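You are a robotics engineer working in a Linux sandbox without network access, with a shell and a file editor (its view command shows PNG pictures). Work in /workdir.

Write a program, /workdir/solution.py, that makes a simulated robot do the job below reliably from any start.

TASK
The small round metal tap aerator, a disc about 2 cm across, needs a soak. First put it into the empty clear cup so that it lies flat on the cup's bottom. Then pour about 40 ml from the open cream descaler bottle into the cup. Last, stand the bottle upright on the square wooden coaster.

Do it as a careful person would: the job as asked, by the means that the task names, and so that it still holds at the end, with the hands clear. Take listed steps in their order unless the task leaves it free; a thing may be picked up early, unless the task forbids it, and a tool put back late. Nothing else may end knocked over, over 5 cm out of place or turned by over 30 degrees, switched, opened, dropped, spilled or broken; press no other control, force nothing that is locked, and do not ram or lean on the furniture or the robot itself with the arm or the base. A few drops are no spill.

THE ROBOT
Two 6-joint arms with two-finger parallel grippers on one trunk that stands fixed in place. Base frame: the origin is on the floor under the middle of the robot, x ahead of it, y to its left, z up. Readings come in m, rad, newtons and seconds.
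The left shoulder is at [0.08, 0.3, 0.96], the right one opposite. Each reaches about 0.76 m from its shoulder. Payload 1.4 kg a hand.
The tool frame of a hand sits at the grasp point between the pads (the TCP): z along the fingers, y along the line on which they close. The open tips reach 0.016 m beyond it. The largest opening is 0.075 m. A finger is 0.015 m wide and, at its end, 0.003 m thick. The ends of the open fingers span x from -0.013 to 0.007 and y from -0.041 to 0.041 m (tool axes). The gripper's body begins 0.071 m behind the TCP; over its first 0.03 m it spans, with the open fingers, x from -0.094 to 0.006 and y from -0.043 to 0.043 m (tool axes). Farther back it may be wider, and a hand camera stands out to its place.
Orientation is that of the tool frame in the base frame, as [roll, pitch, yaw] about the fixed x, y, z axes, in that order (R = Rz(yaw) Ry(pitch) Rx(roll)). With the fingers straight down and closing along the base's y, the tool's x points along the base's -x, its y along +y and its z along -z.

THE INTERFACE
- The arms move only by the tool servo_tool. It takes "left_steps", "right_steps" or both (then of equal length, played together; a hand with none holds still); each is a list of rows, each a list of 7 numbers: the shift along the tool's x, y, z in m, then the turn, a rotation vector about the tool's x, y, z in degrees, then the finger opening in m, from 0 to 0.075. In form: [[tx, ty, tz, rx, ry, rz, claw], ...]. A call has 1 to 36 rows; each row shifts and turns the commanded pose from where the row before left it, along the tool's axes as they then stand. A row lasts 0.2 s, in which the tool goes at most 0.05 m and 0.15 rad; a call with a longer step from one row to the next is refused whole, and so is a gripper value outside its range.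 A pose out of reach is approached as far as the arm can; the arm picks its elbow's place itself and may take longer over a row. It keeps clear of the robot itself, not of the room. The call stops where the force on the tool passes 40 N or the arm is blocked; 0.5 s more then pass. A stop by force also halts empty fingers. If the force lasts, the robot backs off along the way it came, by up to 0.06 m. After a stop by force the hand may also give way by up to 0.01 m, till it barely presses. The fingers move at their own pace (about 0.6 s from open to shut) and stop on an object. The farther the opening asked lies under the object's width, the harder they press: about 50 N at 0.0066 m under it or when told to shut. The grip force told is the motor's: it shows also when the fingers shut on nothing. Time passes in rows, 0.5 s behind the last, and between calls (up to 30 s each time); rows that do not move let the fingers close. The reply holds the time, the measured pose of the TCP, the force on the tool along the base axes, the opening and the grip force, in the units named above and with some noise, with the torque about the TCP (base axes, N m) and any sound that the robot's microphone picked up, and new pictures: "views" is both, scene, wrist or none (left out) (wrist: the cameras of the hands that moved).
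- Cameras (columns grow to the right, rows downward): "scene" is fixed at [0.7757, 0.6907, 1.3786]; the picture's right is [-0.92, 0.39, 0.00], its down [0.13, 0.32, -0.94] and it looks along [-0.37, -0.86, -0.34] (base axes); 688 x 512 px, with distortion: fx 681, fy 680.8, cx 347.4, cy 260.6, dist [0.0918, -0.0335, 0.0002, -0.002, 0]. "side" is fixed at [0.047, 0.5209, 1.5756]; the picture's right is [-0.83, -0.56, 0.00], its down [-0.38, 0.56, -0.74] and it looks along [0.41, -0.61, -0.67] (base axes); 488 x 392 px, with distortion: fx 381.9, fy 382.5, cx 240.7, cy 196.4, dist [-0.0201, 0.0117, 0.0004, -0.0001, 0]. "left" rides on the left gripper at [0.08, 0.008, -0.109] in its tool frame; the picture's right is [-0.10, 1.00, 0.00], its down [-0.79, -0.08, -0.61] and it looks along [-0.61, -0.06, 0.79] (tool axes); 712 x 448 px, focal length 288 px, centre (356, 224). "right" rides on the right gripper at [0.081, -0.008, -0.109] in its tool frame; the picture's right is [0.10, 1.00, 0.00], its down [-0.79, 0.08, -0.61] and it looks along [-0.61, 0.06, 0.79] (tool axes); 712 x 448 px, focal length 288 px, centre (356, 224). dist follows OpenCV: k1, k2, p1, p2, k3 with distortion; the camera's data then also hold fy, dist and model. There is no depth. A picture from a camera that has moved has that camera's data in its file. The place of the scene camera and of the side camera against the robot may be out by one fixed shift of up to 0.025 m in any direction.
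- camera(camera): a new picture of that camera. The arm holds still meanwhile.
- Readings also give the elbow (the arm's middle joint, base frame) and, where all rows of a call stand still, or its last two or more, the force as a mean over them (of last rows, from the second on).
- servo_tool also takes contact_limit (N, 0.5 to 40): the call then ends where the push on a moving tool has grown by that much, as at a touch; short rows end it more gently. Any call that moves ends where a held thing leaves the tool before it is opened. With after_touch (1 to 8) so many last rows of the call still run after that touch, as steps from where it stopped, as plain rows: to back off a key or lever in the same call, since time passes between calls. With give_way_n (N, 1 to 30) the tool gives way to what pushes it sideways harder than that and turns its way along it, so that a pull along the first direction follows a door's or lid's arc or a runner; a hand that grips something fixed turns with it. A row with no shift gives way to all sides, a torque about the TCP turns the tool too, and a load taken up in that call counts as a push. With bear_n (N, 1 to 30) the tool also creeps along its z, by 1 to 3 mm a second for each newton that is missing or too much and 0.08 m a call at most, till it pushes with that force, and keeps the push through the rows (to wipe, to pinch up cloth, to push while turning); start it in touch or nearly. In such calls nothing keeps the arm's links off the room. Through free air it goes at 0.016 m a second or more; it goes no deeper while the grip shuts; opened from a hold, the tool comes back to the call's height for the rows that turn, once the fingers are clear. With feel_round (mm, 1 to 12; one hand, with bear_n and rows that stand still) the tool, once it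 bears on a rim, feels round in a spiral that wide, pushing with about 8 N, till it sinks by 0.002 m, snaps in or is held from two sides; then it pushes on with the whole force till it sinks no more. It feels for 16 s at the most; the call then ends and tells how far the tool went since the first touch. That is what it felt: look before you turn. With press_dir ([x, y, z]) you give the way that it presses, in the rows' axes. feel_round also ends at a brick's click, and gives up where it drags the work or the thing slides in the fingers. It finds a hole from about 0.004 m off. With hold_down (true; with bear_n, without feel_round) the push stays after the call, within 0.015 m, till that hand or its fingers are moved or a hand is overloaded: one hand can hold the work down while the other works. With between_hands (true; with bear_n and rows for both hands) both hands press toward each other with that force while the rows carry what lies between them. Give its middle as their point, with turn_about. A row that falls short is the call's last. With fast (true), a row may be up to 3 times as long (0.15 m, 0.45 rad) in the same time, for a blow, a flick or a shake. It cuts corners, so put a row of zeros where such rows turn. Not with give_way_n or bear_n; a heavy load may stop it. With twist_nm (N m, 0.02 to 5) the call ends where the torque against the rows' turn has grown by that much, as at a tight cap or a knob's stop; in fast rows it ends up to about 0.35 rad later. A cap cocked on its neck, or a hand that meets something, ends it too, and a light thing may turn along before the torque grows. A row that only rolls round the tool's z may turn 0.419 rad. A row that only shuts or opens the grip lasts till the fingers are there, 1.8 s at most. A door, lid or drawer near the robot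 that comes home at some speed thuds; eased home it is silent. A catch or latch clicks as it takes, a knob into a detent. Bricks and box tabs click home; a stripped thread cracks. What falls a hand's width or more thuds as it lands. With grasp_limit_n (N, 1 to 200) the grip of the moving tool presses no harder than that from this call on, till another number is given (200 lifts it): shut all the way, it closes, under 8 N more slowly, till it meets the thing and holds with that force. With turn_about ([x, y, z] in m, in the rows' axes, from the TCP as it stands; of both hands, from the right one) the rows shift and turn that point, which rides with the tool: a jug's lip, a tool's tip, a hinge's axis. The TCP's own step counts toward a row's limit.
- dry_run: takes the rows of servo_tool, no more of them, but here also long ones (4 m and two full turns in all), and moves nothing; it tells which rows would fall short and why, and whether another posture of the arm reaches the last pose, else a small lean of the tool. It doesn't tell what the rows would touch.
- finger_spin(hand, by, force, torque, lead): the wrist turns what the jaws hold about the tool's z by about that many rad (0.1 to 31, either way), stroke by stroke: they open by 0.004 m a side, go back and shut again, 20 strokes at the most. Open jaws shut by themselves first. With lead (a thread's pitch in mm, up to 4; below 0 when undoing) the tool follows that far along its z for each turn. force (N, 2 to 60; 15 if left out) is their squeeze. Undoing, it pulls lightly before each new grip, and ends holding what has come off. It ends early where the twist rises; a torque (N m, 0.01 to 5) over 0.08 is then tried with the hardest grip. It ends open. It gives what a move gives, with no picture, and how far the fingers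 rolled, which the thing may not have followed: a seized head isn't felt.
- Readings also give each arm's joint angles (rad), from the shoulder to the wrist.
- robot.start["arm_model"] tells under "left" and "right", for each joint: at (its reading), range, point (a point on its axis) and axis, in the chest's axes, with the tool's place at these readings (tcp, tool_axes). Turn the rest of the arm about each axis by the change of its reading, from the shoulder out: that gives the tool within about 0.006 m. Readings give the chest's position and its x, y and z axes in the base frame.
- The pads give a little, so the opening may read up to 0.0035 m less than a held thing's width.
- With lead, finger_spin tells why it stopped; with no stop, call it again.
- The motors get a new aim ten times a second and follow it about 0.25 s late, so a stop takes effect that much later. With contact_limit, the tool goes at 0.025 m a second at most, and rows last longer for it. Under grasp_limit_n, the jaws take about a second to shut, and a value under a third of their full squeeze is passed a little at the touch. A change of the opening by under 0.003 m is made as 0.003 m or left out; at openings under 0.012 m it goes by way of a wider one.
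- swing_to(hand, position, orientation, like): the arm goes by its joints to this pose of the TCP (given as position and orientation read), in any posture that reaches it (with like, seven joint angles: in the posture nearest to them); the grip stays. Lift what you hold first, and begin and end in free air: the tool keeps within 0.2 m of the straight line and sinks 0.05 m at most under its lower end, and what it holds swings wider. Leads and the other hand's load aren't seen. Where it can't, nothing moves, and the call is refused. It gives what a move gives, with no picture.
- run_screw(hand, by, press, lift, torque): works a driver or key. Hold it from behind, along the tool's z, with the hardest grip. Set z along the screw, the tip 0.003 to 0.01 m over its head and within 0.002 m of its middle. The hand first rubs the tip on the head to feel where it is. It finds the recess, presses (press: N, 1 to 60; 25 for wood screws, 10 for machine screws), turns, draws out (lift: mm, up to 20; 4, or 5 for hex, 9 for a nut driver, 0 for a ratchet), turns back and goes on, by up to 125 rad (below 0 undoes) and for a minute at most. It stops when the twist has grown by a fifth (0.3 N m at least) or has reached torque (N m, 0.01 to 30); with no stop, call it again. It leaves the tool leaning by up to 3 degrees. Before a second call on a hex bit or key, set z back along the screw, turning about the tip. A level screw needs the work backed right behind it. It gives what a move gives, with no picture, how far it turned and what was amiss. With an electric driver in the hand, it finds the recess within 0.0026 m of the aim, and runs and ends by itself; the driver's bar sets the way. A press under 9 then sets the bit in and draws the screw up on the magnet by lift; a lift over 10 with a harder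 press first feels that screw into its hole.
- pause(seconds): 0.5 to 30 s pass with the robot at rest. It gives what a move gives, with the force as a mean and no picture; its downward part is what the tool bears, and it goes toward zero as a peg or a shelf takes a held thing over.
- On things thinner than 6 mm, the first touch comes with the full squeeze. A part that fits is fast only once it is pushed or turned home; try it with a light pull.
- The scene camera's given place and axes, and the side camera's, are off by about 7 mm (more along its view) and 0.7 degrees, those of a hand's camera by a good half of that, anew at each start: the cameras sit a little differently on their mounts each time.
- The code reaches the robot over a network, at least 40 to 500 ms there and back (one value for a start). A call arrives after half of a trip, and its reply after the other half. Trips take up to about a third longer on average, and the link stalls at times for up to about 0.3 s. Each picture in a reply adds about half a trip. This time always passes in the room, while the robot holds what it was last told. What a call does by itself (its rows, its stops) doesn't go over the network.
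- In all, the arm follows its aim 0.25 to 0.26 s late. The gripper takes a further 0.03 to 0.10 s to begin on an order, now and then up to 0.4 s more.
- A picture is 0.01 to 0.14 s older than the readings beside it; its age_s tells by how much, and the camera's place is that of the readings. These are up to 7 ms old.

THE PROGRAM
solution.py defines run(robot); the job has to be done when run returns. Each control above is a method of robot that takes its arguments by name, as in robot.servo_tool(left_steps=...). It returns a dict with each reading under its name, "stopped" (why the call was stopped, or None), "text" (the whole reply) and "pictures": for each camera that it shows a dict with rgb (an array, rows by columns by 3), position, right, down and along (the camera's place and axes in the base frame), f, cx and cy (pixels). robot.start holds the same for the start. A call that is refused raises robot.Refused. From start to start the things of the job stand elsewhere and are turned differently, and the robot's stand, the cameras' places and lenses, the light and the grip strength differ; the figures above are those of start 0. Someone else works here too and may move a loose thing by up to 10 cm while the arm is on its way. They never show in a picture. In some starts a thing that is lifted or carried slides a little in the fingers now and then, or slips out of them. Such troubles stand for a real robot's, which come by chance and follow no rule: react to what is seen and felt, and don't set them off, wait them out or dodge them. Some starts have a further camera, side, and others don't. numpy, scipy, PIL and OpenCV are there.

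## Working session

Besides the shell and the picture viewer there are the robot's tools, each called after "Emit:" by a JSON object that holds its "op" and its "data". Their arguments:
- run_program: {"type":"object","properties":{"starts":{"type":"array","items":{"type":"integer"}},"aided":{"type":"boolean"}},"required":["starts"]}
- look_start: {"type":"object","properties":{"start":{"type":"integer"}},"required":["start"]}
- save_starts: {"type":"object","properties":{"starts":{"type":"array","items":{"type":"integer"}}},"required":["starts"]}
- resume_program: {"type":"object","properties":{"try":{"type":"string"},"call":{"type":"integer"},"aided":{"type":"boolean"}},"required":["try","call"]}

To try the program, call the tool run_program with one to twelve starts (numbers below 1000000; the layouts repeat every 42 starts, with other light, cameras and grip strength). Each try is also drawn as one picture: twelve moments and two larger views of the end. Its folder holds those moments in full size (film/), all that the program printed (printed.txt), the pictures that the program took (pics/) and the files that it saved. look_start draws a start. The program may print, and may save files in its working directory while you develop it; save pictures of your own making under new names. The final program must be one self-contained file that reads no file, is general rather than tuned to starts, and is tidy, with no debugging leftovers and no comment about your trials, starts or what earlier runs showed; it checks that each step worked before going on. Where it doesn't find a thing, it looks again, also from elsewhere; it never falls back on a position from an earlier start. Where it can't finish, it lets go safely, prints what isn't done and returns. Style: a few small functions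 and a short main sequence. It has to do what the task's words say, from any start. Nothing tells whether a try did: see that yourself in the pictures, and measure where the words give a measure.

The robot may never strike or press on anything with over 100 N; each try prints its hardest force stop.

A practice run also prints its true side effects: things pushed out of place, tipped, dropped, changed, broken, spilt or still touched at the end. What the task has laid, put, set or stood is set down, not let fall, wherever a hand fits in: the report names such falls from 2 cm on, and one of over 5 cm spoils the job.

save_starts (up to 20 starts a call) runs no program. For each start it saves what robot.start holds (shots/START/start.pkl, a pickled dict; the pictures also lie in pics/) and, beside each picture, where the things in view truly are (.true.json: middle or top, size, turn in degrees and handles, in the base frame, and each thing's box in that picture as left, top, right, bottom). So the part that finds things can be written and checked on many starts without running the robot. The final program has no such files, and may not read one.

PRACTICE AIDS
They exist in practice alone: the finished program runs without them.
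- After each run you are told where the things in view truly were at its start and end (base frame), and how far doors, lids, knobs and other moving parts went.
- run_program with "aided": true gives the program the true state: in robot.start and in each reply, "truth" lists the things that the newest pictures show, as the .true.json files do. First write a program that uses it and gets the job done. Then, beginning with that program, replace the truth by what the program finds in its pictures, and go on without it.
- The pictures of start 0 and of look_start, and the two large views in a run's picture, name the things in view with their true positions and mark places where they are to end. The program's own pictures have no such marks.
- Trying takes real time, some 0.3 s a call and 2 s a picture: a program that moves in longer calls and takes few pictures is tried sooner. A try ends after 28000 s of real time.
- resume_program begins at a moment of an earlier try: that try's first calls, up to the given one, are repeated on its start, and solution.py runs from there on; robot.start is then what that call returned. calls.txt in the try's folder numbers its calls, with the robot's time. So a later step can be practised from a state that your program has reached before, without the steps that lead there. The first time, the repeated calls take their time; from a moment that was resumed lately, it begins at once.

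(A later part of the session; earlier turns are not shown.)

```bash
cd /workdir; cat src/d_arm.py src/f_job.py
```

```text
# ---------------------------------------------------------------- one arm

DROOP = 0.006  # the hands hang about this much lower than they are read


class Arm:
    """Moves a hand by poses, and looks through its camera."""

    def __init__(self, robot, side):
        self.robot, self.side, self.name = robot, side, 'left' if side > 0 else 'right'
        self.read(robot.start)
        self.command, self.bias, self.opening = self.pose, np.zeros(3), OPEN
        self.camera_offset = np.zeros(3)
        self.holding = self.grip = None

    def read(self, reply):
        self.pose = pose(reply[self.name + '_position'],
                         Rotation.from_euler('xyz', reply[self.name + '_orientation']).as_matrix())
        self.width, self.clock = reply[self.name + '_gripper_width'], reply['t']

    def load(self):
        return load_balls(self.holding, self.grip) if self.holding else []

    def within_reach(self, T, span=0.5152):
        return moved(T, -1.1 * max(posture(T, self.side)[1] - span, 0) * heading(bearing(self.side, T[:3, 3])))

    def stations(self, goal, step, swing):
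        """Poses on the straight way to goal, the closer together the straighter the elbow is."""
        way = between(self.command, goal, 400)
        change = np.linalg.inv(self.command) @ way[0]
        least = max(np.linalg.norm(change[:3, 3]) / step, np.linalg.norm(rotation_vector(change[:3, :3])) / swing)
        rows = (10 * abs(np.gradient(np.log(posture(way, self.side)[0][:, 2])))).clip(least + 1e-6).cumsum()
        return way[np.searchsorted(rows, np.linspace(0, rows[-1], int(rows[-1]) + 2)[1:])]

    def follow(self, poses, step=0.03, swing=0.12, still=0, **options):
        """Send the hand through these poses in straight lines; near full stretch it lags, and is given time."""
        rows = []
        for goal in poses:
            for T in self.stations(self.within_reach(moved(goal, self.bias)), step, swing):
                change, self.command = np.linalg.inv(self.command) @ T, T
                rows.append([*change[:3, 3].tolist(), *np.degrees(rotation_vector(change[:3, :3])).tolist(), self.opening])
                still = max(still, 4 * int(posture(T, self.side)[1] > 0.485))
        rows += [[0] * 6 + [self.opening]] * still
        for first in range(0, len(rows), 36):
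            reply = self.robot.servo_tool(**{self.name + '_steps': rows[first:first + 36]}, **options)
            self.read(reply)
            missed = np.linalg.norm((self.command - self.pose)[:3, 3])
            if reply['stopped'] or 'out of reach' in reply['text']:
                self.command = self.pose
            if self.holding and self.width < 0.012:
                self.holding = None
                raise Setback(f'something slipped out of the {self.name} hand')
            if reply['stopped'] or 'out of reach' in reply['text'] and missed > 0.045:
                raise Setback(f"the {self.name} hand was held up: {reply['stopped'] or 'out of reach'}")

    def settle(self, T, tolerance=0.0025, step=0.02):
        """Go to a pose, and make up for the soft joints until it is read there."""
        self.follow([T], step)
        for _ in range(4):
            error = (T - self.pose)[:3, 3]
            if np.linalg.norm(error * [1, 1, 0.7]) < tolerance:
                break
            self.bias = (self.bias + 0.8 * error).clip(-0.035, 0.035)
            self.follow([T])

    def travel(self, goal, posts):
        """Go to a pose by a way that keeps clear of the posts."""
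        if self.holding != 'bottle':
            self.bias = DROOP * UP
        pace = (0.015, 0.06) if self.holding else ()
        self.follow(plan_way(self.pose, goal, self.side, posts, self.width, self.load()), *pace)

    def swing_to(self, T):
        self.read(self.robot.swing_to(hand=self.name, position=T[:3, 3].tolist(),
                                      orientation=Rotation.from_matrix(T[:3, :3]).as_euler('xyz').tolist()))
        self.command, self.bias = T, np.zeros(3)

    def set_fingers(self, opening, **options):
        self.opening = opening
        self.follow([], still=5, **options)

    def touch_down(self, T):
        """Sink from above the pose T until the hand or its load rests on something."""
        goal, stalled = moved(T, 0.012 * UP), 0
        self.follow([goal], 0.01)
        while stalled < 3 + max((self.pose - T)[2, 3] - 0.008, 0) / 0.005:
            height, goal = self.pose[2, 3], moved(goal, -0.003 * UP)
            if height < T[2, 3] - 0.025:
                raise Setback('there is nothing to stand on')
            self.bias[:2] += 0.5 * (T - self.pose)[:2, 3] * (stalled == 0)
            self.follow([goal], still=1)
            stalled = stalled + 1 if height - self.pose[2, 3] < 0.0008 else 0
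        self.bias[2] -= (self.pose - goal)[2, 3]

    def look(self, past_load=False):
        """A picture from the hand's camera, with the fingers left out, and the bottle too if asked."""
        view = View(self.robot.camera(camera=self.name)['pictures'][self.name])
        view.eye = view.eye + self.camera_offset @ view.axes
        finger = np.vstack([FINGER_EDGE, [[0.0065, 0.025, -0.07], [-0.09, 0, -0.06]]]) + [0, self.width / 2, 0]
        for corners in (finger, finger * [1, -1, 1], list(product([0.008, -0.09], [-0.05, 0.05], [-0.062, -0.1]))):
            view.hide(view.project(carried(self.pose, np.array(corners))))
        if past_load and self.holding:
            view.hide(drawn(view, self.holding, (self.pose @ self.grip)[None])[0])
        return view


# ---------------------------------------------------------------- handling things

WIDE = (0.04, 0.04, 0.03)  # how far a thing may seem to be from where another camera placed it
# Where the left hand looks from: x, y, z, and yaw, tilt and roll in degrees.
LOOKOUTS = {'aslant': (0.331, 0.244, 1.158, -23.7, 33.5, -15), 'steep': (0.406, 0.103, 1.232, 10.4, 49.7, 161),
            'near': (0.3, 0.2, 1.08, -5, 22, 0), 'far': (0.44, 0.16, 1.1, -20, 30, 0)}


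class Job:
    """What is known of the bench, and how far the work has come."""

    def __init__(self, robot):
        self.robot = robot
        self.arms = {side: Arm(robot, side) for side in (1, -1)}
        self.places = {}
        self.soaking = False
        self.level = CUP_FLOOR

    def other_arm(self, arm):
        other = self.arms[-arm.side]
        return as_posts(*bulk(other.pose, other.side, OPEN, other.load()))

    def posts(self, arm, *without):
        return np.vstack([obstacles(self.places, *without), self.other_arm(arm)])


def lookout(side, kind='aslant'):
    """A pose high over the bench's edge from which the hand's camera sees the bench."""
    x, y, z, yaw, tilt, roll = LOOKOUTS[kind]
    return pose([x, y * side, z], aim(rad(yaw * side), rad(tilt)) @ about(UP, rad(roll * side)))


def get_ready(job):
    """Raise the hands that hang in front of the bench, drawing them back first."""
    for arm in job.arms.values():
        (_, y, z), R = arm.pose[:3, 3], arm.pose[:3, :3]
        if z < 0.98:
            arm.follow([pose([0.25, y, z], R), pose([0.25, y, 0.98], R), lookout(arm.side)])


def survey(job):
    """Place the things with the fixed cameras and the empty hands' ones, from more places while one is missing."""
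    free, views = [arm for arm in job.arms.values() if not arm.holding], []
    for arm in free:
        shots = []
        for kind in ('steep', 'aslant'):
            arm.swing_to(lookout(arm.side, kind))
            shots.append((arm.look(), arm.pose))
        arm.camera_offset = arm.camera_offset + camera_offset(shots)[0]
        views += [view for view, _ in shots]
    views += [View(job.robot.camera(camera=name)['pictures'][name]) for name in ('scene', 'side')
              if name in job.robot.start['pictures']]
    sought = set(ROOM) - {arm.holding for arm in job.arms.values()} - {'pad end', 'aerator' * job.soaking}
    job.places = find_things(views, sorted(sought))
    for kind, arm in product(('near', 'far'), free):
        if sought & set(CLEAR) - set(job.places):
            arm.travel(lookout(arm.side, kind), job.posts(arm))
            views.append(arm.look())
            go_home(job, arm)
            job.places = find_things(views, sorted(sought))
    for name in sought & set(CLEAR) - set(job.places):
        raise Setback(f'the {name} is not to be seen')


def sight(job, arm, name, foot, reach=WIDE):
    """The pose of a thing near foot as this hand's camera shows it; raises Setback if it isn't there."""
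    seen, clearness = fit(arm.look(past_load=True), name, pose(foot, np.eye(3)), reach)
    if clearness < CLEAR[name]:
        raise Setback(f'the {name} is not where it was')
    job.places[name] = np.r_[seen[:2, 3], job.places[name][2]]
    return seen


def go_home(job, arm):
    """Take the hand out of the way; a bottle in it is kept upright."""
    if arm.holding == 'bottle':
        arm.travel(pose([0.36, 0.24 * arm.side, 1.03], np.eye(3)) @ np.linalg.inv(arm.grip), job.posts(arm))
    else:
        arm.travel(lookout(arm.side), job.posts(arm))
    if not arm.holding:
        arm.set_fingers(OPEN)


def withdraw(job):
    """Break off whatever the hands were doing, and clear the view of the bench."""
    for arm in sorted(job.arms.values(), key=lambda arm: not arm.holding):
        if arm.holding == 'bottle':
            axis = (arm.pose @ arm.grip)[:3, 2]
            upright = turn(np.cross(axis, UP) / np.sinc(np.arccos(axis[2]) / np.pi)) @ arm.pose[:3, :3]
            arm.follow([pose(arm.pose[:3, 3] + 0.04 * UP, upright)], 0.01, 0.08)
        elif not arm.holding and arm.pose[2, 3] < BENCH + 0.15:
            arm.set_fingers(min(arm.width + 0.025, OPEN))
            arm.bias = DROOP * UP
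            arm.follow([backed_off(arm.pose)], 0.015)
    for arm in sorted(job.arms.values(), key=lambda arm: bool(arm.holding)):
        go_home(job, arm)


def take(job, name, hold, plan):
    """Home in on a thing with the hand's camera, grip it and lift it."""
    arm, foot = job.arms[plan.side], job.places[name]
    T = moved(plan.take, -foot)
    way = np.arctan2(T[1, 2], T[0, 2])
    first = pose(0.11 * UP - 0.08 * heading(way), aim(way, rad(48))) if name == 'bottle' else backed_off(T)
    arm.set_fingers(hold.opening)
    arm.travel(arm.within_reach(moved(first, foot), 0.495), job.posts(arm))
    foot = sight(job, arm, name, foot + DROOP * UP)[:3, 3]
    if name == 'bottle':
        arm.follow([backed_off(moved(T, foot))])
    arm.settle(backed_off(moved(T, foot), 0.03 if name == 'aerator' else 0.05))
    seen = sight(job, arm, name, foot, 0.012)
    if name == 'aerator':
        arm.touch_down(moved(T, seen[:3, 3]))
        seen = sight(job, arm, name, seen[:3, 3], 0.008)
    else:
        arm.settle(moved(T, seen[:3, 3]), 0.004, 0.01)
    arm.set_fingers(0, grasp_limit_n=hold.squeeze)
    if abs(arm.width - hold.width) > 0.005:
        raise Setback(f'the fingers missed the {name}')
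    arm.holding, arm.grip = name, grip_on(seen, arm.pose)
    arm.grip[1, 3] = 0
    del job.places[name]
    arm.settle(moved(arm.pose, 0.03 * UP - 0.015 * heading(bearing(arm.side, foot))), 0.008, 0.008)


def check_grip(arm):
    """See how the bottle now sits in the fingers."""
    seen, clearness = fit(arm.look(), 'bottle', arm.pose @ arm.grip, (0.012, 0.005, 0.02))
    if clearness < CLEAR['bottle']:
        raise Setback('the bottle has shifted in the fingers')
    arm.grip = grip_on(seen, arm.pose)


def let_go(arm, opening):
    arm.holding = None
    arm.set_fingers(opening)


def set_down(job, arm, goal, *without):
    """Carry the held thing to goal, lower it until it stands, let go and back off."""
    name = arm.holding
    arm.travel(moved(plan_setting(job.places, arm.side, name, arm.grip, goal, *without).put, 0.04 * UP),
               job.posts(arm, *without))
    if name == 'bottle':
        check_grip(arm)
    arm.touch_down(moved(plan_setting(job.places, arm.side, name, arm.grip, goal, *without).put, DROOP * UP))
    foot = (arm.pose @ arm.grip)[:3, 3]
    job.places[name] = np.r_[foot[:2], goal[2]]
    let_go(arm, min(arm.width + 0.025, OPEN))
    arm.bias = DROOP * UP + (arm.bias * [1, 1, 0])
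    arm.follow([backed_off(arm.pose)], 0.015)
    sight(job, arm, name, foot, 0.02)
    go_home(job, arm)


def put_aside(job, arm, stage):
    """Stand the held thing on a free spot that suits both this hand and the stage that comes next."""
    def trouble(spot):
        setting = plan_setting(job.places, arm.side, arm.holding, arm.grip, spot).risk
        return setting ** 3 + min(stage({**job.places, arm.holding: spot}).risk, 1.5) ** 3 if setting < 1 else 9 + setting

    set_down(job, arm, min(free_spots(job.places, arm.holding), key=trouble))


def holder(job, name, can_go_on, stage):
    """The arm that holds the named thing and can go on with it, if any; whatever else is held is put aside."""
    for arm in job.arms.values():
        if arm.holding == name and can_go_on(arm):
            return arm
        if arm.holding:
            put_aside(job, arm, stage)


def prepare(job, *stages):
    """The plan for the first of these stages, after moving aside or nearer what makes it hard."""
    for _ in range(3):
        plan = stages[0](job.places)
        relay = plan_relay(job.places, stages) if plan.risk > 0.85 else None
        if relay is None:
            break
        name, spot, carry = relay
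        take(job, name, RELAY[name], carry)
        set_down(job, job.arms[carry.side], spot)
    plan = stages[0](job.places)
    if plan.risk > 1.25:
        raise Setback('there is no clear way to do it')
    return plan


# ---------------------------------------------------------------- the job

def put_aerator_in_cup(job):
    holder(job, None, lambda arm: False, plan_insertion)
    plan = prepare(job, plan_insertion, plan_pouring)
    arm, R = job.arms[plan.side], plan.put[:3, :3]
    take(job, 'aerator', PINCH, plan)
    height = np.interp(-R[2, 2], [0.35, 0.7], [0.062, 0.056])
    T = pose(height * UP - R @ (arm.grip @ [0, 0, 0.006, 1])[:3], R)
    near = 0.025 * UP - 0.03 * heading(bearing(arm.side, job.places['cup']))
    arm.travel(moved(T, job.places['cup'] + near + 0.01 * UP), job.posts(arm))
    cup = sight(job, arm, 'cup', job.places['cup'] + DROOP * UP)
    arm.settle(moved(T, target_in(cup[:3, 3], arm.side) + near * [0.3, 0.3, 0.7]))
    cup = sight(job, arm, 'cup', cup[:3, 3], 0.012)
    arm.settle(moved(T, target_in(cup[:3, 3] + 0.06 * (cup[:3, 2] - UP), arm.side)), 0.003, 0.006)
    let_go(arm, arm.width + 0.008)
    arm.follow([moved(arm.pose, near * [0.3, 0.3, 1]), moved(arm.pose, near * [2, 2, 1.2])], 0.01)
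    if fit(arm.look(), 'aerator', moved(cup, CUP_FLOOR * UP), (0.025, 0.025, 0.008))[1] < CLEAR['aerator']:
        raise Setback('the aerator is not seen to lie flat in the cup')
    job.soaking = True
    go_home(job, arm)


def dose(job, arm, watcher, tipped):
    """Tip the bottle bit by bit while the other hand's camera reads the level in the cup."""
    view = watcher.look()
    cup, clearness = fit(view, 'cup', pose(job.places['cup'] + DROOP * UP, np.eye(3)), WIDE)
    if clearness < CLEAR['cup']:
        raise Setback('the cup cannot be seen well')
    gauge, tip = Gauge(view, cup, job.level), 60
    while millilitres(job.level) < DOSE - 4:
        start = job.level
        while millilitres(job.level) < DOSE - 3:
            clock = arm.clock
            arm.follow([tipped(tip)], swing=0.03)
            arm.bias += 0.3 * (tipped(tip) - arm.pose)[:3, 3]
            job.level = gauge.level(watcher.look())
            tip += min(arm.clock - clock, 1.5) * (0.3 if job.level > start else 1 if tip > 66 else 2)
            if tip > 100:
                raise Setback('the bottle is empty')
        arm.follow([tipped(tip - 12)], swing=0.07, still=8)
        job.level, tip = gauge.level(watcher.look()), tip - 4
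    arm.follow([tipped(55)], swing=0.06)


def pour_descaler(job):
    if millilitres(job.level) >= DOSE - 4:
        return
    arm = holder(job, 'bottle', lambda arm: pours(job.places, arm.side, arm.grip)[0].risk < 0.85, plan_pouring)
    if arm is None:
        plan = prepare(job, plan_pouring)
        arm = job.arms[plan.side]
        take(job, 'bottle', BODY, plan)
    check_grip(arm)
    pour, watch = plan_watched_pour(job.places, arm.side, arm.grip)
    cup, watcher = job.places['cup'] + DROOP * UP, job.arms[watch.side]

    def tipped(tip):
        return pour_poses(target_in(cup, arm.side), arm.grip, pour.yaw, pour.swing, np.array(tip))

    arm.travel(tipped(0), job.posts(arm))
    arm.follow([tipped(15)], 0.01, 0.06)
    arm.settle(tipped(30), 0.006, 0.01)
    check_grip(arm)
    seen = sight(job, arm, 'cup', cup)
    cup = seen[:3, 3] + 0.06 * (seen[:3, 2] - UP)
    arm.follow([tipped(42)], 0.01, 0.06)
    arm.settle(tipped(55), 0.004, 0.01)
    watcher.set_fingers(0)
    watcher.travel(watch.put, job.posts(watcher))
    job.robot.pause(seconds=2)
    dose(job, arm, watcher, tipped)
    go_home(job, watcher)
    arm.follow([tipped(tip) for tip in (42, 30, 15, 0)], 0.01, 0.06)


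def stand_bottle_on_coaster(job):
    def top():
        return job.places['coaster'] + 0.012 * UP

    arm = holder(job, 'bottle', lambda arm: plan_setting(job.places, arm.side, 'bottle', arm.grip, top(),
                                                         'coaster').risk < 0.9, plan_standing)
    if arm is None:
        plan = prepare(job, plan_standing)
        arm = job.arms[plan.side]
        take(job, 'bottle', BODY, plan)
    arm.travel(plan_watch(job.places, arm.side, 'coaster', job.other_arm(arm), arm.load()).put, job.posts(arm))
    sight(job, arm, 'coaster', job.places['coaster'] + DROOP * UP)
    set_down(job, arm, top(), 'coaster')


def run(robot):
    job = Job(robot)
    steps = [put_aerator_in_cup, pour_descaler, stand_bottle_on_coaster]
    for attempt in range(6):
        try:
            withdraw(job) if attempt else get_ready(job)
            survey(job)
            while steps:
                steps[0](job)
                steps.pop(0)
            return
        except (Setback, robot.Refused) as setback:
            print('Starting over from here:', setback)
    print('Not done:', ', '.join(step.__name__.replace('_', ' ') for step in steps))
```

```bash
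cd /workdir; cat src/c_vis.py; cat src/z_dbg.py; cat src/y_aid.py
```

```text
# ---------------------------------------------------------------- seeing

# Round things by their profile (radius, height).
PROFILES = {'aerator': [(0.0107, 0), (0.0107, 0.012)], 'cup': [(0.0233, 0.002), (0.0285, 0.06)],
            'bottle': [(0.026, 0), (0.03, 0.006), (0.03, 0.09), (0.018, 0.115), (0.018, 0.13)],
            'below bottle': [(0.03, -0.02), (0.03, 0)], 'cap': [(0.02, 0), (0.02, 0.02)],
            'sprayer': [(0.056, 0), (0.062, 0.01), (0.062, 0.13), (0.03, 0.17)]}
# The outline of a finger as its hand's camera sees it, in tool axes, with y counted from the pad.
FINGER_EDGE = np.array([[-43.5, 0, -40], [-3.5, 0, 15], [6.5, 1, 15.5], [6.5, 6.8, -11], [6.5, 21.5, -50]]) / 1000


class View:
    """A picture together with its camera."""

    def __init__(self, picture):
        self.axes = np.array([picture[key] for key in ('right', 'down', 'along')])
        self.eye = np.array(picture['position'])
        self.focal = np.array([picture['f'], picture.get('fy', picture['f'])])
        self.centre = np.array([picture['cx'], picture['cy']]) - 0.5
        self.lens = picture.get('dist', np.zeros(4))[:4]
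        self.light = np.log(picture['rgb'].astype(np.float32) + 20)
        self.free = np.ones(self.light.shape[:2], np.float32)
        self.cache = {}

    def project(self, points):
        local = (points - self.eye) @ self.axes.T
        x, y = np.moveaxis(local[..., :2] / local[..., 2:].clip(1e-3), -1, 0)
        if np.any(self.lens):
            k1, k2, p1, p2 = self.lens
            r = np.minimum(x * x + y * y, 1)
            k = 1 + k1 * r + k2 * r * r
            x, y = x * k + 2 * p1 * x * y + p2 * (r + 2 * x * x), y * k + p1 * (r + 2 * y * y) + 2 * p2 * x * y
        return (np.stack([x, y], -1) * self.focal + self.centre).clip(-9000, 9000).astype(np.float32)

    def hide(self, pixels):
        """Leave out the part of the picture that these pixels span."""
        hull = cv2.convexHull(pixels.astype(np.int32))
        cv2.fillPoly(self.free, [hull], 0)
        cv2.polylines(self.free, [hull], True, 0, 5)

    def slopes(self, blur):
        """The gradients of brightness and of greyness, which tells most things from the orange wood."""
        if blur not in self.cache:
            tones = np.dstack([self.light.mean(2), 2 * (self.light[..., 2] - self.light[..., 0])])
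            self.cache[blur] = np.dstack([ndimage.gaussian_filter(tones, (blur, blur, 0), order) * blur * 40
                                          for order in ((0, 1, 0), (1, 0, 0))])
        return self.cache[blur]

    def edges(self, pixels, blur):
        """For each piece of some polylines: the gradients across and along it, and whether it is in sight."""
        step, middle = np.diff(pixels, axis=1), (pixels[:, 1:] + pixels[:, :-1]) / 2
        length = np.linalg.norm(step, axis=-1, keepdims=True)
        x, y = np.split(step / (length + 1e-6), 2, -1)
        dx, dy = np.split(sample(self.slopes(blur), middle), 2, -1)
        return dx * y - dy * x, dx * x + dy * y, sample(self.free, middle) * np.minimum(length[..., 0], 1)


def sample(image, pixels):
    return np.concatenate([cv2.remap(image, part, None, cv2.INTER_LINEAR)
                           for part in np.array_split(pixels, len(pixels) // 30000 + 1)])


def subdivide(line, pieces):
    line = np.asarray(line)
    along = np.r_[0, np.linalg.norm(np.diff(line, axis=0), axis=1).cumsum()]
    return np.stack([np.interp(np.linspace(0, along[-1], pieces + 1), along, values) for values in line.T], -1)


def outline(name, eye):
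    """A thing's outline in its own axes, seen from eye: side, foot, side, and the edge of its top."""
    if name == 'coaster':
        rim = subdivide([[1, 1, 1], [-1, 1, 1], [-1, -1, 1], [1, -1, 1], [1, 1, 1]], 40)
        facing = (eye[:, None] * rim * (abs(rim) > 0.999))[..., :2].max(-1) > 0.045
        return np.concatenate([rim - UP * facing[..., None], rim + 0 * eye[:, None]], 1) * [0.045, 0.045, 0.012]
    profile = np.array(PROFILES[name])
    r, z = subdivide(profile, int(np.clip(profile[-1, 1] * 200, 4, 20))).T
    far = np.hypot(eye[:, :1], eye[:, 1:2])
    edge = np.arccos(np.clip((r + np.gradient(r, z) * (eye[:, 2:] - z)) / far, -1, 1))
    arc = np.linspace(-1, 1, 13)[1:]
    back = np.where((eye[:, 2:] > z[-1]) | (name == 'cup'), np.pi + (np.pi - edge[:, -1:]) * arc, -edge[:, -1:] * arc)
    angle = np.hstack([-edge[:, ::-1], edge[:, :1] * arc, edge[:, 1:], back, edge[:, -1:] * arc])
    r, z = (np.r_[v[::-1], [v[0]] * 12, v[1:], [v[-1]] * 24] for v in (r, z))
    return r[:, None] * heading(angle + np.arctan2(eye[:, 1:2], eye[:, :1])) + z[:, None] * UP


def drawn(view, name, T, pieces=None):
    """The pixels of a thing's outline for each of these poses."""
    line = outline(name, ((view.eye - T[:, None, :3, 3]) @ T[:, :3, :3])[:, 0])
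    if pieces:
        line = line[:, np.linspace(0, line.shape[1] - 1, pieces + 1).round().astype(int)]
    return view.project(carried(T, line))


def strength(across, along, seen):
    """How well edges in the picture follow some polylines."""
    each = np.log1p((across ** 2).sum(-1)) - np.log1p((along ** 2).sum(-1))
    return (each * seen).sum(1) / (seen.sum(1) + 0.15 * seen.shape[1])


def climb(score, start, steps, rounds=7):
    """Search on ever finer grids about start, along the given steps, for the best score."""
    grid = np.array(list(product(*[[0, -1, 1] if len(steps) > 3 else [0, -1, 1, -2, 2]] * len(steps)))) @ steps
    for scale in 0.7 ** np.arange(rounds):
        tries = start + scale * grid
        scores = score(tries)
        start = tries[scores.argmax()]
    return start, scores.max()


def camera_offset(shots):
    """How far a hand's camera sits from where it is said to, in its own axes, by the look of the open fingers."""
    def score(offsets, blur):
        total = 0
        for (view, T), flip in product(shots, (1, -1)):
            edge = carried(T, (subdivide(FINGER_EDGE, 60) + [0, OPEN / 2, 0]) * [1, flip, 1])
            across, along, _ = view.edges(view.project(edge - (offsets @ view.axes)[:, None]), blur)
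            total += strength(across, along, np.ones(across.shape[:2]))
        return total / len(shots) / 2

    grid = np.array(list(product(*[np.arange(-0.011, 0.012, 0.001)] * 2, np.arange(-0.012, 0.013, 0.002))))
    return climb(lambda offsets: score(offsets, 1), grid[score(grid, 2).argmax()], 0.0005 * np.eye(3))


def likeness(view, name, T, blur):
    """How well the picture shows a thing at each of these poses."""
    across, along, seen = view.edges(drawn(view, name, T), blur)
    if name != 'bottle':
        return strength(across, along, seen)
    # The label's dark band has edges like the foot, but the foot is greyer than what is below and the sides end there.
    across[:, 20:32] *= across[:, 20:32, 1:] > 0
    below = drawn(view, 'below bottle', T)
    return strength(across, along, seen) - sum(strength(*view.edges(side, blur)).clip(0) / 4
                                               for side in (below[:, :5], below[:, 16:21]))


def fit(view, name, guess, reach):
    """The pose at which a close view shows the thing, within about reach along guess's axes, and how clearly."""
    radius, height = ROOM[name][0][0], ROOM[name][-1][2]
    middle = guess[:3, 3] + height / 2 * guess[:3, 2]

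    def poses(changes):
        R = guess[:3, :3] @ turn(changes[..., 3:] * [1, 1, 0]) @ about(UP, changes[..., 5])
        return pose(middle + changes[..., :3] - height / 2 * R[..., 2], R)

    def doubt(changes):
        return ((changes[:, :3] @ guess[:3, :3] / reach) ** 2).sum(1) / 2 + 4 * (changes[:, 3:5] ** 2).sum(1)

    def score(changes, blur=1):
        return likeness(view, name, poses(changes), blur) - doubt(changes)

    ray = middle - view.eye
    distance, across = np.linalg.norm(ray), np.cross(ray, guess[:3, 2])
    shifts = np.array([3, 3, 1.5 * distance / radius]) * distance / view.focal[0]
    steps = np.diag([0, 0, 0, 0.12, 0.12, 0.16])
    steps[:3, :3] = [shift * v / np.linalg.norm(v) for shift, v in zip(shifts, (across, np.cross(across, ray), ray))]
    spans, spin = [np.arange(-n, n + 1) for n in np.max(reach) // shifts + 1], [5] * (name == 'coaster')
    tries = np.array(list(product(*spans, [0], [0], range(10 if spin else 1)))) @ steps
    tries = tries[doubt(tries) < 0.8]
    starts = tries[score(tries, 2).argsort()[-6:]]
    best = max((climb(score, start, steps[[0, 1, 2] + spin] / 3, 4) for start in starts), key=lambda found: found[1])
    change, clearness = climb(score, best[0], steps[[0, 1, 2, 3, 4] + spin] / 3, 9)
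    return poses(change), clearness + doubt(change[None])[0]


class Gauge:
    """Follows the rising level in the cup from a camera at rest: the surface is an ellipse greener than the cup was."""

    def __init__(self, view, cup, level):
        self.heights = np.arange(level, 0.045, 0.0005)
        eye = (view.eye - cup[:3, 3]) @ cup[:3, :3]
        arc = np.arctan2(eye[1], eye[0]) + np.linspace(-1.25, 1.25, 40)
        z = self.heights[:, None, None]
        rings, outward = inner_radius(z) * heading(np.r_[arc, arc + np.pi]) + z * UP, np.repeat([-UP, UP], 40, 0)
        self.inside, self.outside = (carried(cup, rings + offset * outward) for offset in (-0.0005, 0.0025))
        self.earlier = [self.contrast(view)]
        self.belief = 100 * (level - self.heights)

    def contrast(self, view):
        green = cv2.GaussianBlur(view.light[..., 1] - view.light[..., 0], (0, 0), 0.8)
        return sample(green, view.project(self.inside)) - sample(green, view.project(self.outside))

    def level(self, view):
        """The likeliest level, given this picture and that the level only rises, a little at a time."""
        contrast = self.contrast(view)
        evidence = np.tanh((contrast - self.earlier[0]) / 0.02).mean(1)
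        evidence[:8] = np.r_[0.22, evidence[1:8].clip(max=0.26)]  # a wet floor looks much like a low level
        rise = self.heights[:, None] - self.heights
        self.belief = evidence + (0.6 * self.belief - (rise / np.where(rise > 0, 0.016, 0.003)) ** 2).max(1)
        if self.belief.argmax() == 0:
            self.earlier = self.earlier[-2:] + [contrast]
        return self.heights[self.belief.argmax()]


def inner_radius(height):
    return 0.0235 + height / 12


def millilitres(level):
    return max(level - CUP_FLOOR, 0) * np.pi * inner_radius((level + CUP_FLOOR) / 2) ** 2 * 1e6


# ================= development only: logging =================
import pickle, traceback
np.set_printoptions(suppress=True, precision=4, linewidth=200)
KEY={'aerator':'tap aerator','cup':'dosing cup','bottle':'descaler bottle','coaster':'split wooden coaster','pad':'paint pad','sprayer':'pressure sprayer','cap':'descaler cap'}
LOG=[];TRUTH={};STATE={'n':0,'t':0};_OUT=open('out.txt','w')
def say(*a): _OUT.write('%3d %5.1f '%(STATE['n'],STATE['t'])+' '.join(map(str,a))+'\n');_OUT.flush()
def mm(v): return (np.asarray(v)*1e3).round(1)
class Spy:
    def __init__(s,r): s.r=r;s.start=r.start;s.Refused=r.Refused;s.note(r.start)
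    def note(s,r):
        STATE['t']=r.get('t',STATE['t'])
        for t in r.get('truth',[]):
            for k,n in KEY.items():
                if t['name']==n:
                    if k in TRUTH and 'JOB' in globals() and k not in [a.holding for a in JOB.arms.values()] and np.linalg.norm(np.subtract(t['centre'],TRUTH[k]['centre']))>.004: say('MOVED',k,TRUTH[k]['centre'],t['centre'],t.get('tilt'))
                    TRUTH[k]=t
        for l in r.get('text','').split('\n'):
            if any(w in l for w in('sound','reach','stopped','heard')): say('TEXT',l[:200])
    def __getattr__(s,name):
        def call(**k):
            STATE['n']+=1;r=getattr(s.r,name)(**k);s.note(r);return r
        return call
def tfoot(k):
    t=TRUTH.get(k);return None if t is None else np.r_[t['centre'][:2],t['foot_top_z'][0]]
_vi=View.__init__
def vi(s,p):
    _vi(s,p);s.pic=p;s.truth=dict(TRUTH);s.n=STATE['n']
View.__init__=vi
def pack(v): return dict(pic=v.pic,eye=v.eye,free=cv2.imencode('.png',(v.free*255).astype(np.uint8))[1],truth=v.truth,n=v.n)
_fit=fit
def fit(view,name,guess,reach):
    T,c=_fit(view,name,guess,reach);LOG.append(dict(kind='fit',view=pack(view),name=name,guess=guess,reach=reach,T=T,c=c,arms={s:a.pose for s,a in JOB.arms.items()}))
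    f=tfoot(name);say('fit#%d'%(len(LOG)-1),name,'%.2f'%c,'moved',mm((T-guess)[:3,3]),'lean',np.degrees(T[:2,2]).round(1),'' if f is None else 'vs truth %s tilt %s'%(mm(T[:3,3]-f),TRUTH[name]['tilt']))
    return T,c
_level=Gauge.level
def level(s,view):
    l=_level(s,view);LOG.append(dict(kind='level',view=pack(view),level=l));b=TRUTH.get('bottle',{})
    say('level#%d %.1f mm %.1f ml'%(len(LOG)-1,l*1e3,millilitres(l)),b.get('tilt'),b.get('centre'));return l
Gauge.level=level
def wrap(obj,name,fmt):
    f=getattr(obj,name) if obj else globals()[name]
    def g(*a,**k):
        n=STATE['n'];r=f(*a,**k);say(name,'(%d calls)'%(STATE['n']-n),fmt(r,*a,**k));return r
    setattr(obj,name,g) if obj else globals().__setitem__(name,g)
def yt(T): return None if T is None else '%s %d/%d'%(T[:3,3].round(3),np.degrees(np.arctan2(T[1,2],T[0,2])),np.degrees(np.arccos(-T[2,2])))
wrap(Arm,'settle',lambda r,s,T,*a:'%s err %s bias %s'%(s.name,mm((s.pose-T)[:3,3]),mm(s.bias)))
wrap(Arm,'touch_down',lambda r,s,T:'%s err %s bias %s'%(s.name,mm((s.pose-T)[:3,3]),mm(s.bias)))
wrap(Arm,'travel',lambda r,s,T,p:'%s to %s err %s'%(s.name,yt(T),mm((s.pose-T)[:3,3])))
wrap(Arm,'set_fingers',lambda r,s,o,**k:'%s %.3f -> %.4f'%(s.name,o,s.width))
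wrap(None,'prepare',lambda p,*a:'risk %.2f side %d take %s put %s'%(p.risk,p.side,yt(p.take),yt(p.put)))
wrap(None,'plan_relay',lambda r,*a:r and (r[0],r[1],r[2].risk,r[2].side))
wrap(None,'plan_watched_pour',lambda r,*a:'%.2f yaw %d swing %d watch %.2f %s'%(r[0].risk,np.degrees(r[0].yaw),np.degrees(r[0].swing),r[1].risk,yt(r[1].put)))
wrap(None,'take',lambda r,j,n,h,p:'%s grip %s'%(n,mm(j.arms[p.side].grip[:3,3])))
wrap(None,'check_grip',lambda r,a:'grip %s %s'%(mm(a.grip[:3,3]),np.degrees(np.arctan2(a.grip[1:3,2],-a.grip[0,2])).round(1)))
wrap(None,'camera_offset',lambda r,*a:(mm(r[0]),round(r[1],2)))
_find=globals().get('find_things')
def find_things(views,*a):
    LOG.append(dict(kind='survey',views=[pack(v) for v in views],truth=dict(TRUTH)))
    if _find is None:
        P={k:np.r_[t['centre'][:2],BENCH] for k,t in TRUTH.items() if k in a[0]};d=.018*heading(rad(TRUTH['pad']['yaw']));P['pad end']=P['pad']+d;P['pad']=P['pad']-d;return P
    P=_find(views,*a);LOG[-1]['places']=dict(P);say('survey#%d'%(len(LOG)-1),{k:tuple(map(float,(p[:2].round(3) if k not in TRUTH else mm((p-tfoot(k))[:2])))) for k,p in P.items()});return P
_ji=Job.__init__
def ji(s,r):
    global JOB;_ji(s,r);JOB=s
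Job.__init__=ji
_pr=print
def print(*a): say('PRINT',*a);_pr(*a)
_run=run
def run(robot):
    try: _run(Spy(robot))
    except Exception: say(traceback.format_exc());_pr(traceback.format_exc().split('\n')[-2])
    finally: pickle.dump(LOG,open('log.pkl','wb'))

def run(robot):
    job=Job(robot);job.soaking=True
    for arm in job.arms.values(): arm.opening=arm.width
    robot.camera(camera='scene');job.places={k:np.r_[t['centre'][:2],BENCH] for k,t in TRUTH.items() if k!='aerator'}
    for arm in job.arms.values(): go_home(job,arm)
    for arm in job.arms.values(): arm.camera_offset=camera_offset([(arm.look(),arm.pose)])[0]
    home=job.places['cup']
    plan=plan_carry(job.places,'cup',RIM,home);say('plan',plan.risk,plan.side,yt(plan.take));arm=job.arms[plan.side]
    take(job,'cup',RIM,plan);job.places['cup']=home
    at=np.array([.45,.15*arm.side,1.07]);way=bearing(arm.side,at)
    def tipped(d,a): return pose(at,about(heading(way+rad(d)+np.pi/2),rad(a))@about(UP,way))@pose(-.03*UP,np.eye(3))@np.linalg.inv(arm.grip)
    arm.travel(tipped(0,0),job.posts(arm,'cup'))
    def show(tag):
        v=arm.look();LOG.append(dict(kind='fit',view=pack(v),name='cup',guess=arm.pose@arm.grip,T=arm.pose@arm.grip,c=0,arms={}));a,c=TRUTH['aerator'],TRUTH['cup'];say('SHOW#%d'%(len(LOG)-1),tag,a['tilt'],c['tilt'],mm(np.subtract(a['centre'],c['centre'])),'%.4f'%arm.width)
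    show('start')
    def shake(poses,n):
        rows=[]
        for T in list(poses)*n+[tipped(0,0)]:
            T=moved(T,arm.bias);c,arm.command=np.linalg.inv(arm.command)@T,T
            rows.append([*c[:3,3].tolist(),*np.degrees(rotation_vector(c[:3,:3])).tolist(),arm.opening])
        r=robot.servo_tool(**{arm.name+'_steps':rows},fast=True);arm.read(r)
        if r['stopped']: arm.command=arm.pose
    H=tipped(0,0);side=heading(way+np.pi/2);fwd=heading(way)
    for tag,poses in(('side3',[moved(H,.03*side),moved(H,-.03*side)]),('side7',[moved(H,.07*side),moved(H,-.07*side)]),
        ('side7x2',[moved(H,.07*side)]*2+[moved(H,-.07*side)]*2),('fwd5',[moved(H,.05*fwd),moved(H,-.05*fwd)]),
        ('roll',[tipped(90,12),tipped(-90,12)]),('up3',[moved(H,.03*UP),moved(H,-.03*UP)]),('up6',[moved(H,.06*UP),moved(H,-.06*UP)]),
        ('diag',[moved(H,.05*UP+.05*side),moved(H,-.05*UP-.05*side)])):
        for k in range(2):
            shake(poses,3);show(tag)
            if abs(TRUTH['aerator']['tilt']-90)>60: break
        else: continue
        break
    del job.places['cup'];set_down(job,arm,home)
```

```bash
cd /workdir; cat src/e_find.py; cat lib.py; cat ed.py; cat t37.py; cat t38.py; cat t8.py; ls runs
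```

```text
# ---------------------------------------------------------------- finding things on the bench

CELL = 0.005
GRID = np.stack(np.meshgrid(np.arange(0.33, 0.9, CELL), np.arange(-0.66, 0.44, CELL), [BENCH], indexing='ij'), -1)[:, :, 0]
SPINS = {'coaster': rad(np.arange(0, 90, 11.25)), 'pad': rad(np.arange(0, 180, 15))}
SQUARE = subdivide([[1, 1, 1], [-1, 1, 1], [-1, -1, 1], [1, -1, 1], [1, 1, 1]], 24) * [0.045, 0.045, 0.012]
TONES = np.float32([[1, 1, 1], [-8, 0, 8], [-8, -5, 8], [8, -13, 5]])  # bright, grey, grey for its brightness, red
# How much each cue speaks for a thing.
LOOKS = {'aerator': [-14, 8, 3, 3, 1, 2, 2, -2, 7, 2, 3, -9, -6, 5],
         'cup': [-9, 11, 7, -3, 0, 4, 1, -11, -1, 7, -6, -2, 0, 1],
         'bottle': [-23, 14, 9, 0, 2, 1, -3, 3, -1, 2, 1, 2, 1, 10],
         'coaster': [-23, 6, 1, 2, -4, 4, 4, -3, 4, -4, -5, 2, 5, 5, 9, 10],
         'sprayer': [-23, 17, 2, 10, 3, 7, 2, -7, -1, -1, 6, 7, 3, -6],
         'cap': [-14, 5, 8, 2, -3, 5, 6, 3, -4, 2, 1, -1, -4, 2]}
SURE = 7.5  # the votes that a thing needs
CLEAR = {'aerator': 1.3, 'cup': 0.7, 'bottle': 0.9, 'coaster': 0.5}


def tones(view):
    """The picture in tones, and how much each pixel looks like the bench's wood."""
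    image, bench = cv2.GaussianBlur(view.light, (0, 0), 0.8) @ TONES.T, view.project(GRID[16:90:2, 54:194:2])
    wood = np.median(sample(image, bench)[sample(view.free, bench) > 0.9], 0)
    return image, np.exp(-(((image - wood) / np.float32([2, 2, 1.5, 0.5])) ** 2).sum(-1) / 2)


def dark_line(view, T, start, end, flanks):
    """For each pose, how clearly a dark line runs from start to end between lighter flanks, on any side of a square."""
    lines = np.linspace(start, end, 6) + np.array([*flanks, *np.outer([-0.2, 0, 0.2], np.subtract(*flanks))])[:, None]
    points = carried(pose(0 * UP, about(UP, rad([0, 90, 180, 270]))), lines.reshape(-1, 3)).reshape(-1, 3)
    light = sample(view.light[..., 1], view.project(carried(T, points))).reshape(-1, 4, 5, 6)
    return np.tanh((light[:, :, :2].min(2) - light[:, :, 2:].min(2)) / 0.2).mean(2).max(1)


def cues(view, name, spin):
    """Cells where a thing might stand, with cues: edges, contrast, and how plain and wooden it is in and about it."""
    T = pose(GRID.reshape(-1, 3), about(UP, spin))
    pixels = view.project(carried(T, SQUARE)) if name == 'coaster' else drawn(view, name, T, 24)
    across, along, seen = view.edges(pixels, 1.3 if view.focal[0] < 450 else 2.2)
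    edge = np.tanh((np.log1p((across ** 2).sum(-1)) - np.log1p((along ** 2).sum(-1))) / 1.5) * seen
    cells = np.flatnonzero(edge.mean(1) >= min(edge.mean(1).max(), 0.2))
    edge, pixels, T, (image, wood) = edge[cells], pixels[cells], T[cells], tones(view)
    rings = [pixels + part * (pixels - pixels.mean(1, keepdims=True)) for part in (-0.4, 0.4)]
    inner, outer = (sample(image, ring) for ring in rings)
    contrast = np.tanh(inner - outer) * (sample(view.free, rings[0]) * sample(view.free, rings[1]))[..., None]
    columns = [np.ones(len(T)), edge.mean(1), edge.reshape(-1, 4, 6).mean(2).min(1), contrast.mean(1),
               abs(contrast[..., :3]).mean(1), *(np.tanh(ring.std(1).mean(1)) for ring in (inner, outer)),
               *(sample(wood, ring).mean(1) for ring in rings)]
    if name == 'coaster':  # it has a dark split and dark sides
        columns += [dark_line(view, T, [0.012, 0, 0.012], [0.04, 0, 0.012], [[0, 0.007, 0], [0, -0.007, 0]]),
                    dark_line(view, T, [0.045, -0.04, 0.006], [0.045, 0.04, 0.006], [[-0.01, 0, 0.006], [0.01, 0, -0.006]])]
    return cells, np.column_stack(columns)


def evidence(view, name, spin):
    """For each cell of the bench, how much this view speaks for the thing standing there."""
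    if name == 'pad':  # a red oblong
        red = ((view.light @ np.float32([1, -2, 1]) - 0.15) / 0.25).clip(0, 1) * view.free
        size = (abs((GRID[:29, :29] - GRID[14, 14]) @ about(UP, spin))[..., :2] - [0.04, 0.025]).max(-1)
        kernel = sum(sign * part / part.sum() for sign, part in ((1, size < 0), (-1, abs(size - 0.015) < 0.01)))
        return 8 * cv2.filter2D(sample(red, view.project(GRID + 0.015 * UP)), -1, kernel).clip(0)
    cells, found = cues(view, name, spin)
    scores = np.zeros(GRID.shape[:2], np.float32)
    scores.flat[cells] = (found @ LOOKS[name] + 4).clip(0, 8)
    return scores


def votes(view, name):
    """A view's evidence for each spin and cell, spread because the view may be a few centimetres out."""
    slack = -(np.arange(-14, 15) * CELL / 0.018) ** 2 / 2
    scores = np.array([evidence(view, name, spin) for spin in SPINS.get(name, [0])])
    return ndimage.grey_dilation(ndimage.grey_dilation(scores, structure=slack[None, :, None]), structure=slack[None, None])


def find_things(views, names):
    """The feet of those of the named things that the views agree on; the clearest take their places first."""
    for view, name in product(views, names):
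        if name not in view.cache:
            view.cache[name] = votes(view, name)
    totals, places = {name: sum(view.cache[name] for view in views) for name in names}, {}
    while totals and max(total.max() for total in totals.values()) > SURE:
        name = max(totals, key=lambda name: totals[name].max())
        spin, row, column = np.unravel_index(totals[name].argmax(), totals.pop(name).shape)
        places[name] = foot = GRID[row, column]
        if name == 'pad':
            places['pad'], places['pad end'] = (foot + end * heading(SPINS[name][spin]) for end in (-0.018, 0.018))
        for other, total in totals.items():
            if {name, other} not in ({'aerator', 'cup'}, {'bottle', 'coaster'}):
                total[:, np.linalg.norm(GRID - foot, axis=-1) < ROOM[name][0][0] + ROOM[other][0][0] - 0.02] = 0
    return places
exec(''.join(open(f'/workdir/src/{n}.py').read() for n in('a_geo','b_plan','c_vis','e_find')))
import pickle,sys,time,glob,os
from mont import mont
np.set_printoptions(suppress=True,precision=4,linewidth=200)
KEY={'aerator':'tap aerator','cup':'dosing cup','bottle':'descaler bottle','coaster':'split wooden coaster','pad':'paint pad','sprayer':'pressure sprayer','cap':'descaler cap'}
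def TT(r,h): return pose(np.array(r[h+'_position']),Rotation.from_euler('xyz',r[h+'_orientation']).as_matrix())
def rgb(v): return np.clip(np.exp(v.light)-20+.5,0,255).astype(np.uint8)[...,::-1].copy()
def crop(v,lines,size=300,pad=.35,cols=((0,255,0),(255,0,0),(0,0,255)),text=''):
    uv=np.concatenate(lines);lo,hi=uv.min(0),uv.max(0);c=(lo+hi)/2;w=max((hi-lo).max()*(1+2*pad),30);s=size/w
    M=np.float32([[s,0,size/2-s*c[0]],[0,s,size/2-s*c[1]]]);im=cv2.warpAffine(rgb(v),M,(size,size),flags=cv2.INTER_CUBIC)
    for l,col in zip(lines,list(cols)*9):
        for p in l@M[:,:2].T+M[:,2]: cv2.circle(im,(int(p[0]*16),int(p[1]*16)),14,col,-1,cv2.LINE_AA,4)
    cv2.putText(im,text,(3,14),0,.45,(0,0,0),3);cv2.putText(im,text,(3,14),0,.45,(255,255,255),1);return im
def unpack(p):
    v=View(p['pic']);v.eye=p['eye'];v.free=(cv2.imdecode(p['free'],0)/255).astype(np.float32);v.truth=p['truth'];return v
def load(run): return pickle.load(open(glob.glob('/workdir/runs/%s/log.pkl'%(run.replace('s','_start') if 's' in run else run+'*'))[0],'rb'))
def sub(f,a,b):
    f='/workdir/src/'+f;s=open(f).read();assert s.count(a)==1,(f,a,s.count(a));open(f,'w').write(s.replace(a,b))
def span(f,a,b,new):
    f='/workdir/src/'+f;s=open(f).read();i=s.index(a);j=s.index(b,i+1) if b else len(s);open(f,'w').write(s[:i]+new+s[j:])
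from lib import *
for d in sorted(sum((glob.glob('runs/%s*'%a) for a in sys.argv[1:]),[])):
  if not os.path.exists(d+'/log.pkl'): continue
  L=pickle.load(open(d+'/log.pkl','rb'));F=[e for e in L if e['kind']=='fit']
  for k in range(3,len(F)):
    if F[k]['name']=='aerator' and F[k-1]['name']=='cup':
        a=[e for e in F[:k] if e['name']=='aerator'][-1];c=F[k-1];side=min((1,-1),key=lambda s:np.linalg.norm(c['arms'][s][:3,3]-c['view']['eye']))
        Ra,Rc=a['arms'][side][:3,:3],c['arms'][side][:3,:3];ua,uc=Ra.T@a['T'][:3,2],Rc.T@c['T'][:3,2]
        ang=lambda u:np.degrees([np.arctan2(-u[0],-u[2]),np.arcsin(u[1])]).round(1)
        print(d[5:],'take(tilt,roll)',ang(ua),'put',ang(uc),'held tilt',c['view']['truth']['aerator']['tilt'],c['view']['truth']['aerator']['centre'],'->',F[k]['view']['truth']['aerator']['tilt'],'%.2f'%F[k]['c'])
from lib import *
def on_edge(view,cup):
    middle=(cup@[0,0,CUP_FLOOR+.0107,1])[:3];toward=np.arctan2(*(view.eye-middle)[1::-1])
    G=[pose(middle-.006*heading(y),cup[:3,:3]@about(UP,y)@about([0,1,0],np.pi/2)) for y in toward+rad(np.arange(-75,76,30))]
    return max((fit(view,'aerator',g,(.005,.022,.022)) for g in G),key=lambda f:f[1])
ims=[]
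for d in sorted(sum((glob.glob('runs/%s*'%a) for a in sys.argv[1:]),[])):
  if not os.path.exists(d+'/log.pkl'): continue
  L=pickle.load(open(d+'/log.pkl','rb'));F=[e for e in L if e['kind']=='fit']
  for k in range(3,len(F)):
    if F[k]['name']=='aerator' and F[k-1]['name']=='cup':
        v=unpack(F[k]['view']);t0=time.time();cup,cc=fit(v,'cup',F[k-1]['T'],.015);T,c=on_edge(v,cup);Tf,cf=fit(v,'aerator',moved(cup,CUP_FLOOR*UP),(.02,.02,.005));t=v.truth
        print(d[5:],t['aerator']['tilt'],'cup %.2f flat %.2f edge %.2f'%(cc,cf,c),((T@[0,0,.006,1]-cup[:,3])[:3]*1e3).round(),'true',(np.subtract(t['aerator']['centre'],t['cup']['centre'])*1e3+[0,0,30]).round(),'axis',T[:3,2].round(2),'%.0fs'%(time.time()-t0))
        ims.append(crop(v,[drawn(v,'aerator',T[None])[0],drawn(v,'aerator',Tf[None])[0]],size=200,pad=.3,text='%s %.1f %.1f'%(d[5:].replace('_start','s'),cf,c)))
mont(ims,'view/a.jpg',8)
import sys,time
exec(open('src/a_geo.py').read()+open('src/b_plan.py').read())
from summ import truth
KEY={'aerator':'tap aerator','cup':'dosing cup','bottle':'descaler bottle','coaster':'split wooden coaster','pad':'paint pad','sprayer':'pressure sprayer'}
def world(s):
    T=truth(s);W={k:np.r_[T[n]['centre'][:2],.9] for k,n in KEY.items() if n in T};W['cap']=W['pad']+[.27,-.24,0] if 'descaler cap' not in T else np.r_[T['descaler cap']['centre'][:2],.9];W['pad end']=W['pad']+[0,.018,0];W['pad']=W['pad']-[0,.018,0];return W
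def yt(T): return '%d/%d'%(np.degrees(np.arctan2(T[1,2],T[0,2])),np.degrees(np.arccos(-T[2,2])))
if __name__=='__main__':
  for s in (map(int,sys.argv[1:]) if sys.argv[1:] else range(32)):
    W=world(s);o='%2d'%s;t0=time.time()
    for stages in([plan_insertion,plan_pouring],[plan_pouring]):
        for k in range(3):
            p=stages[0](W)
            if p.risk<.8: break
            r=plan_relay(W,stages)
            if r is None: break
            o+=' [%.2f: %s by %d to %s %.2f]'%(p.risk,r[0],r[2].side,r[1][:2].round(2),r[2].risk);W[r[0]]=r[1]
        p=stages[0](W);o+=' %s %s %.2f %s %s'%(stages[0].__name__[5:8],'LR'[p.side<0],p.risk,yt(p.take),yt(p.put));W.pop('aerator',0)
    g=grip_on(pose(W.pop('bottle'),np.eye(3)),p.take);q,w=plan_watched_pour(W,p.side,g);o+=' pour %.2f %d %d span %.3f'%(q.risk,np.degrees(q.yaw),np.degrees(q.swing),posture(q.poses,p.side)[1].max())
    o+=' watch %.2f %s %.2f'%(w.risk,yt(w.put),np.linalg.norm((w.put@[.08,0,-.109,1])[:2]-W['cup'][:2]))
    o+=' coa %.2f'%holds(p.side,W['coaster']+.012*UP,BODY,obstacles(W,'bottle','coaster'))[1].min()
    c=plan_watch(W,p.side,'coaster',np.array([[0,0,0,0,0.]]),load_balls('bottle',g));o+=' look %.2f %s'%(c.risk,yt(c.put))
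    print(o,'%.0fs'%(time.time()-t0),flush=True)
003_start0
004_start0
005_start0
006_start0
007_start11
007_start20
008_start0
009_start0
010_start16
011_start0
012_start1
013_start1
013_start11
013_start13
013_start2
013_start3
013_start4
014_start11
014_start16
014_start2
014_start4
014_start5
014_start8
015_start4
015_start8
016_start4
016_start8
017_start4
018_start4
019_start0
019_start10
019_start11
019_start12
019_start2
019_start6
019_start7
019_start9
020_start12
021_start12
022_start12
```

```bash
cd /workdir; python3 t37.py 019; python3 t37.py 014; python3 t37.py 013
```

```text
019_start0 take(tilt,roll) [45.2  3. ] put [48.3  0.4] held tilt 4 [0.597, 0.04, 0.978] -> 0 2.61
019_start10 take(tilt,roll) [45.2 -2.2] put [46.  -1.2] held tilt 1 [0.6, -0.022, 0.976] -> 0 2.51
019_start11 take(tilt,roll) [30.2 -1.5] put [34.1 -1.1] held tilt 1 [0.447, -0.015, 0.979] -> 0 1.61
019_start12 take(tilt,roll) [55.8  1.6] put [51.   0.9] held tilt 1 [0.511, -0.032, 0.98] -> 90 1.01
019_start2 take(tilt,roll) [35.9 -6.3] put [41.9 -4.1] held tilt 6 [0.44, -0.061, 0.975] -> 90 0.87
019_start7 take(tilt,roll) [37.8  0.4] put [41.2  1.1] held tilt 2 [0.5, -0.064, 0.976] -> 0 2.88
019_start9 take(tilt,roll) [51.5 -0.7] put [64.6 -1.8] held tilt 13 [0.692, 0.009, 0.977] -> 180 2.81
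014_start16 take(tilt,roll) [48.6 -1.1] put [61.  -0.5] held tilt 12 [0.689, 0.028, 0.977] -> 90 0.96
014_start4 take(tilt,roll) [43.8 -2. ] put [44.3 -0.8] held tilt 1 [0.454, 0.12, 0.978] -> 0 2.75
014_start5 take(tilt,roll) [25.2 -2.2] put [23.3 -2.8] held tilt 1 [0.485, 0.094, 0.976] -> 0 2.95
014_start8 take(tilt,roll) [54.5 -0.3] put [63.5  1. ] held tilt 7 [0.697, 0.16, 0.978] -> 90 0.78
013_start1 take(tilt,roll) [48.2 -3.3] put [45.9 -3.6] held tilt 3 [0.529, -0.146, 0.976] -> 90 0.86
013_start13 take(tilt,roll) [30.3 -3.1] put [29.  -0.7] held tilt 0 [0.481, -0.111, 0.972] -> 0 3.02
013_start3 take(tilt,roll) [30.   4.2] put [30.3  2.1] held tilt 4 [0.524, 0.119, 0.971] -> 0 3.02
013_start4 take(tilt,roll) [43.1 -1.8] put [41.5 -0.9] held tilt 1 [0.457, 0.119, 0.978] -> 0 2.83
```

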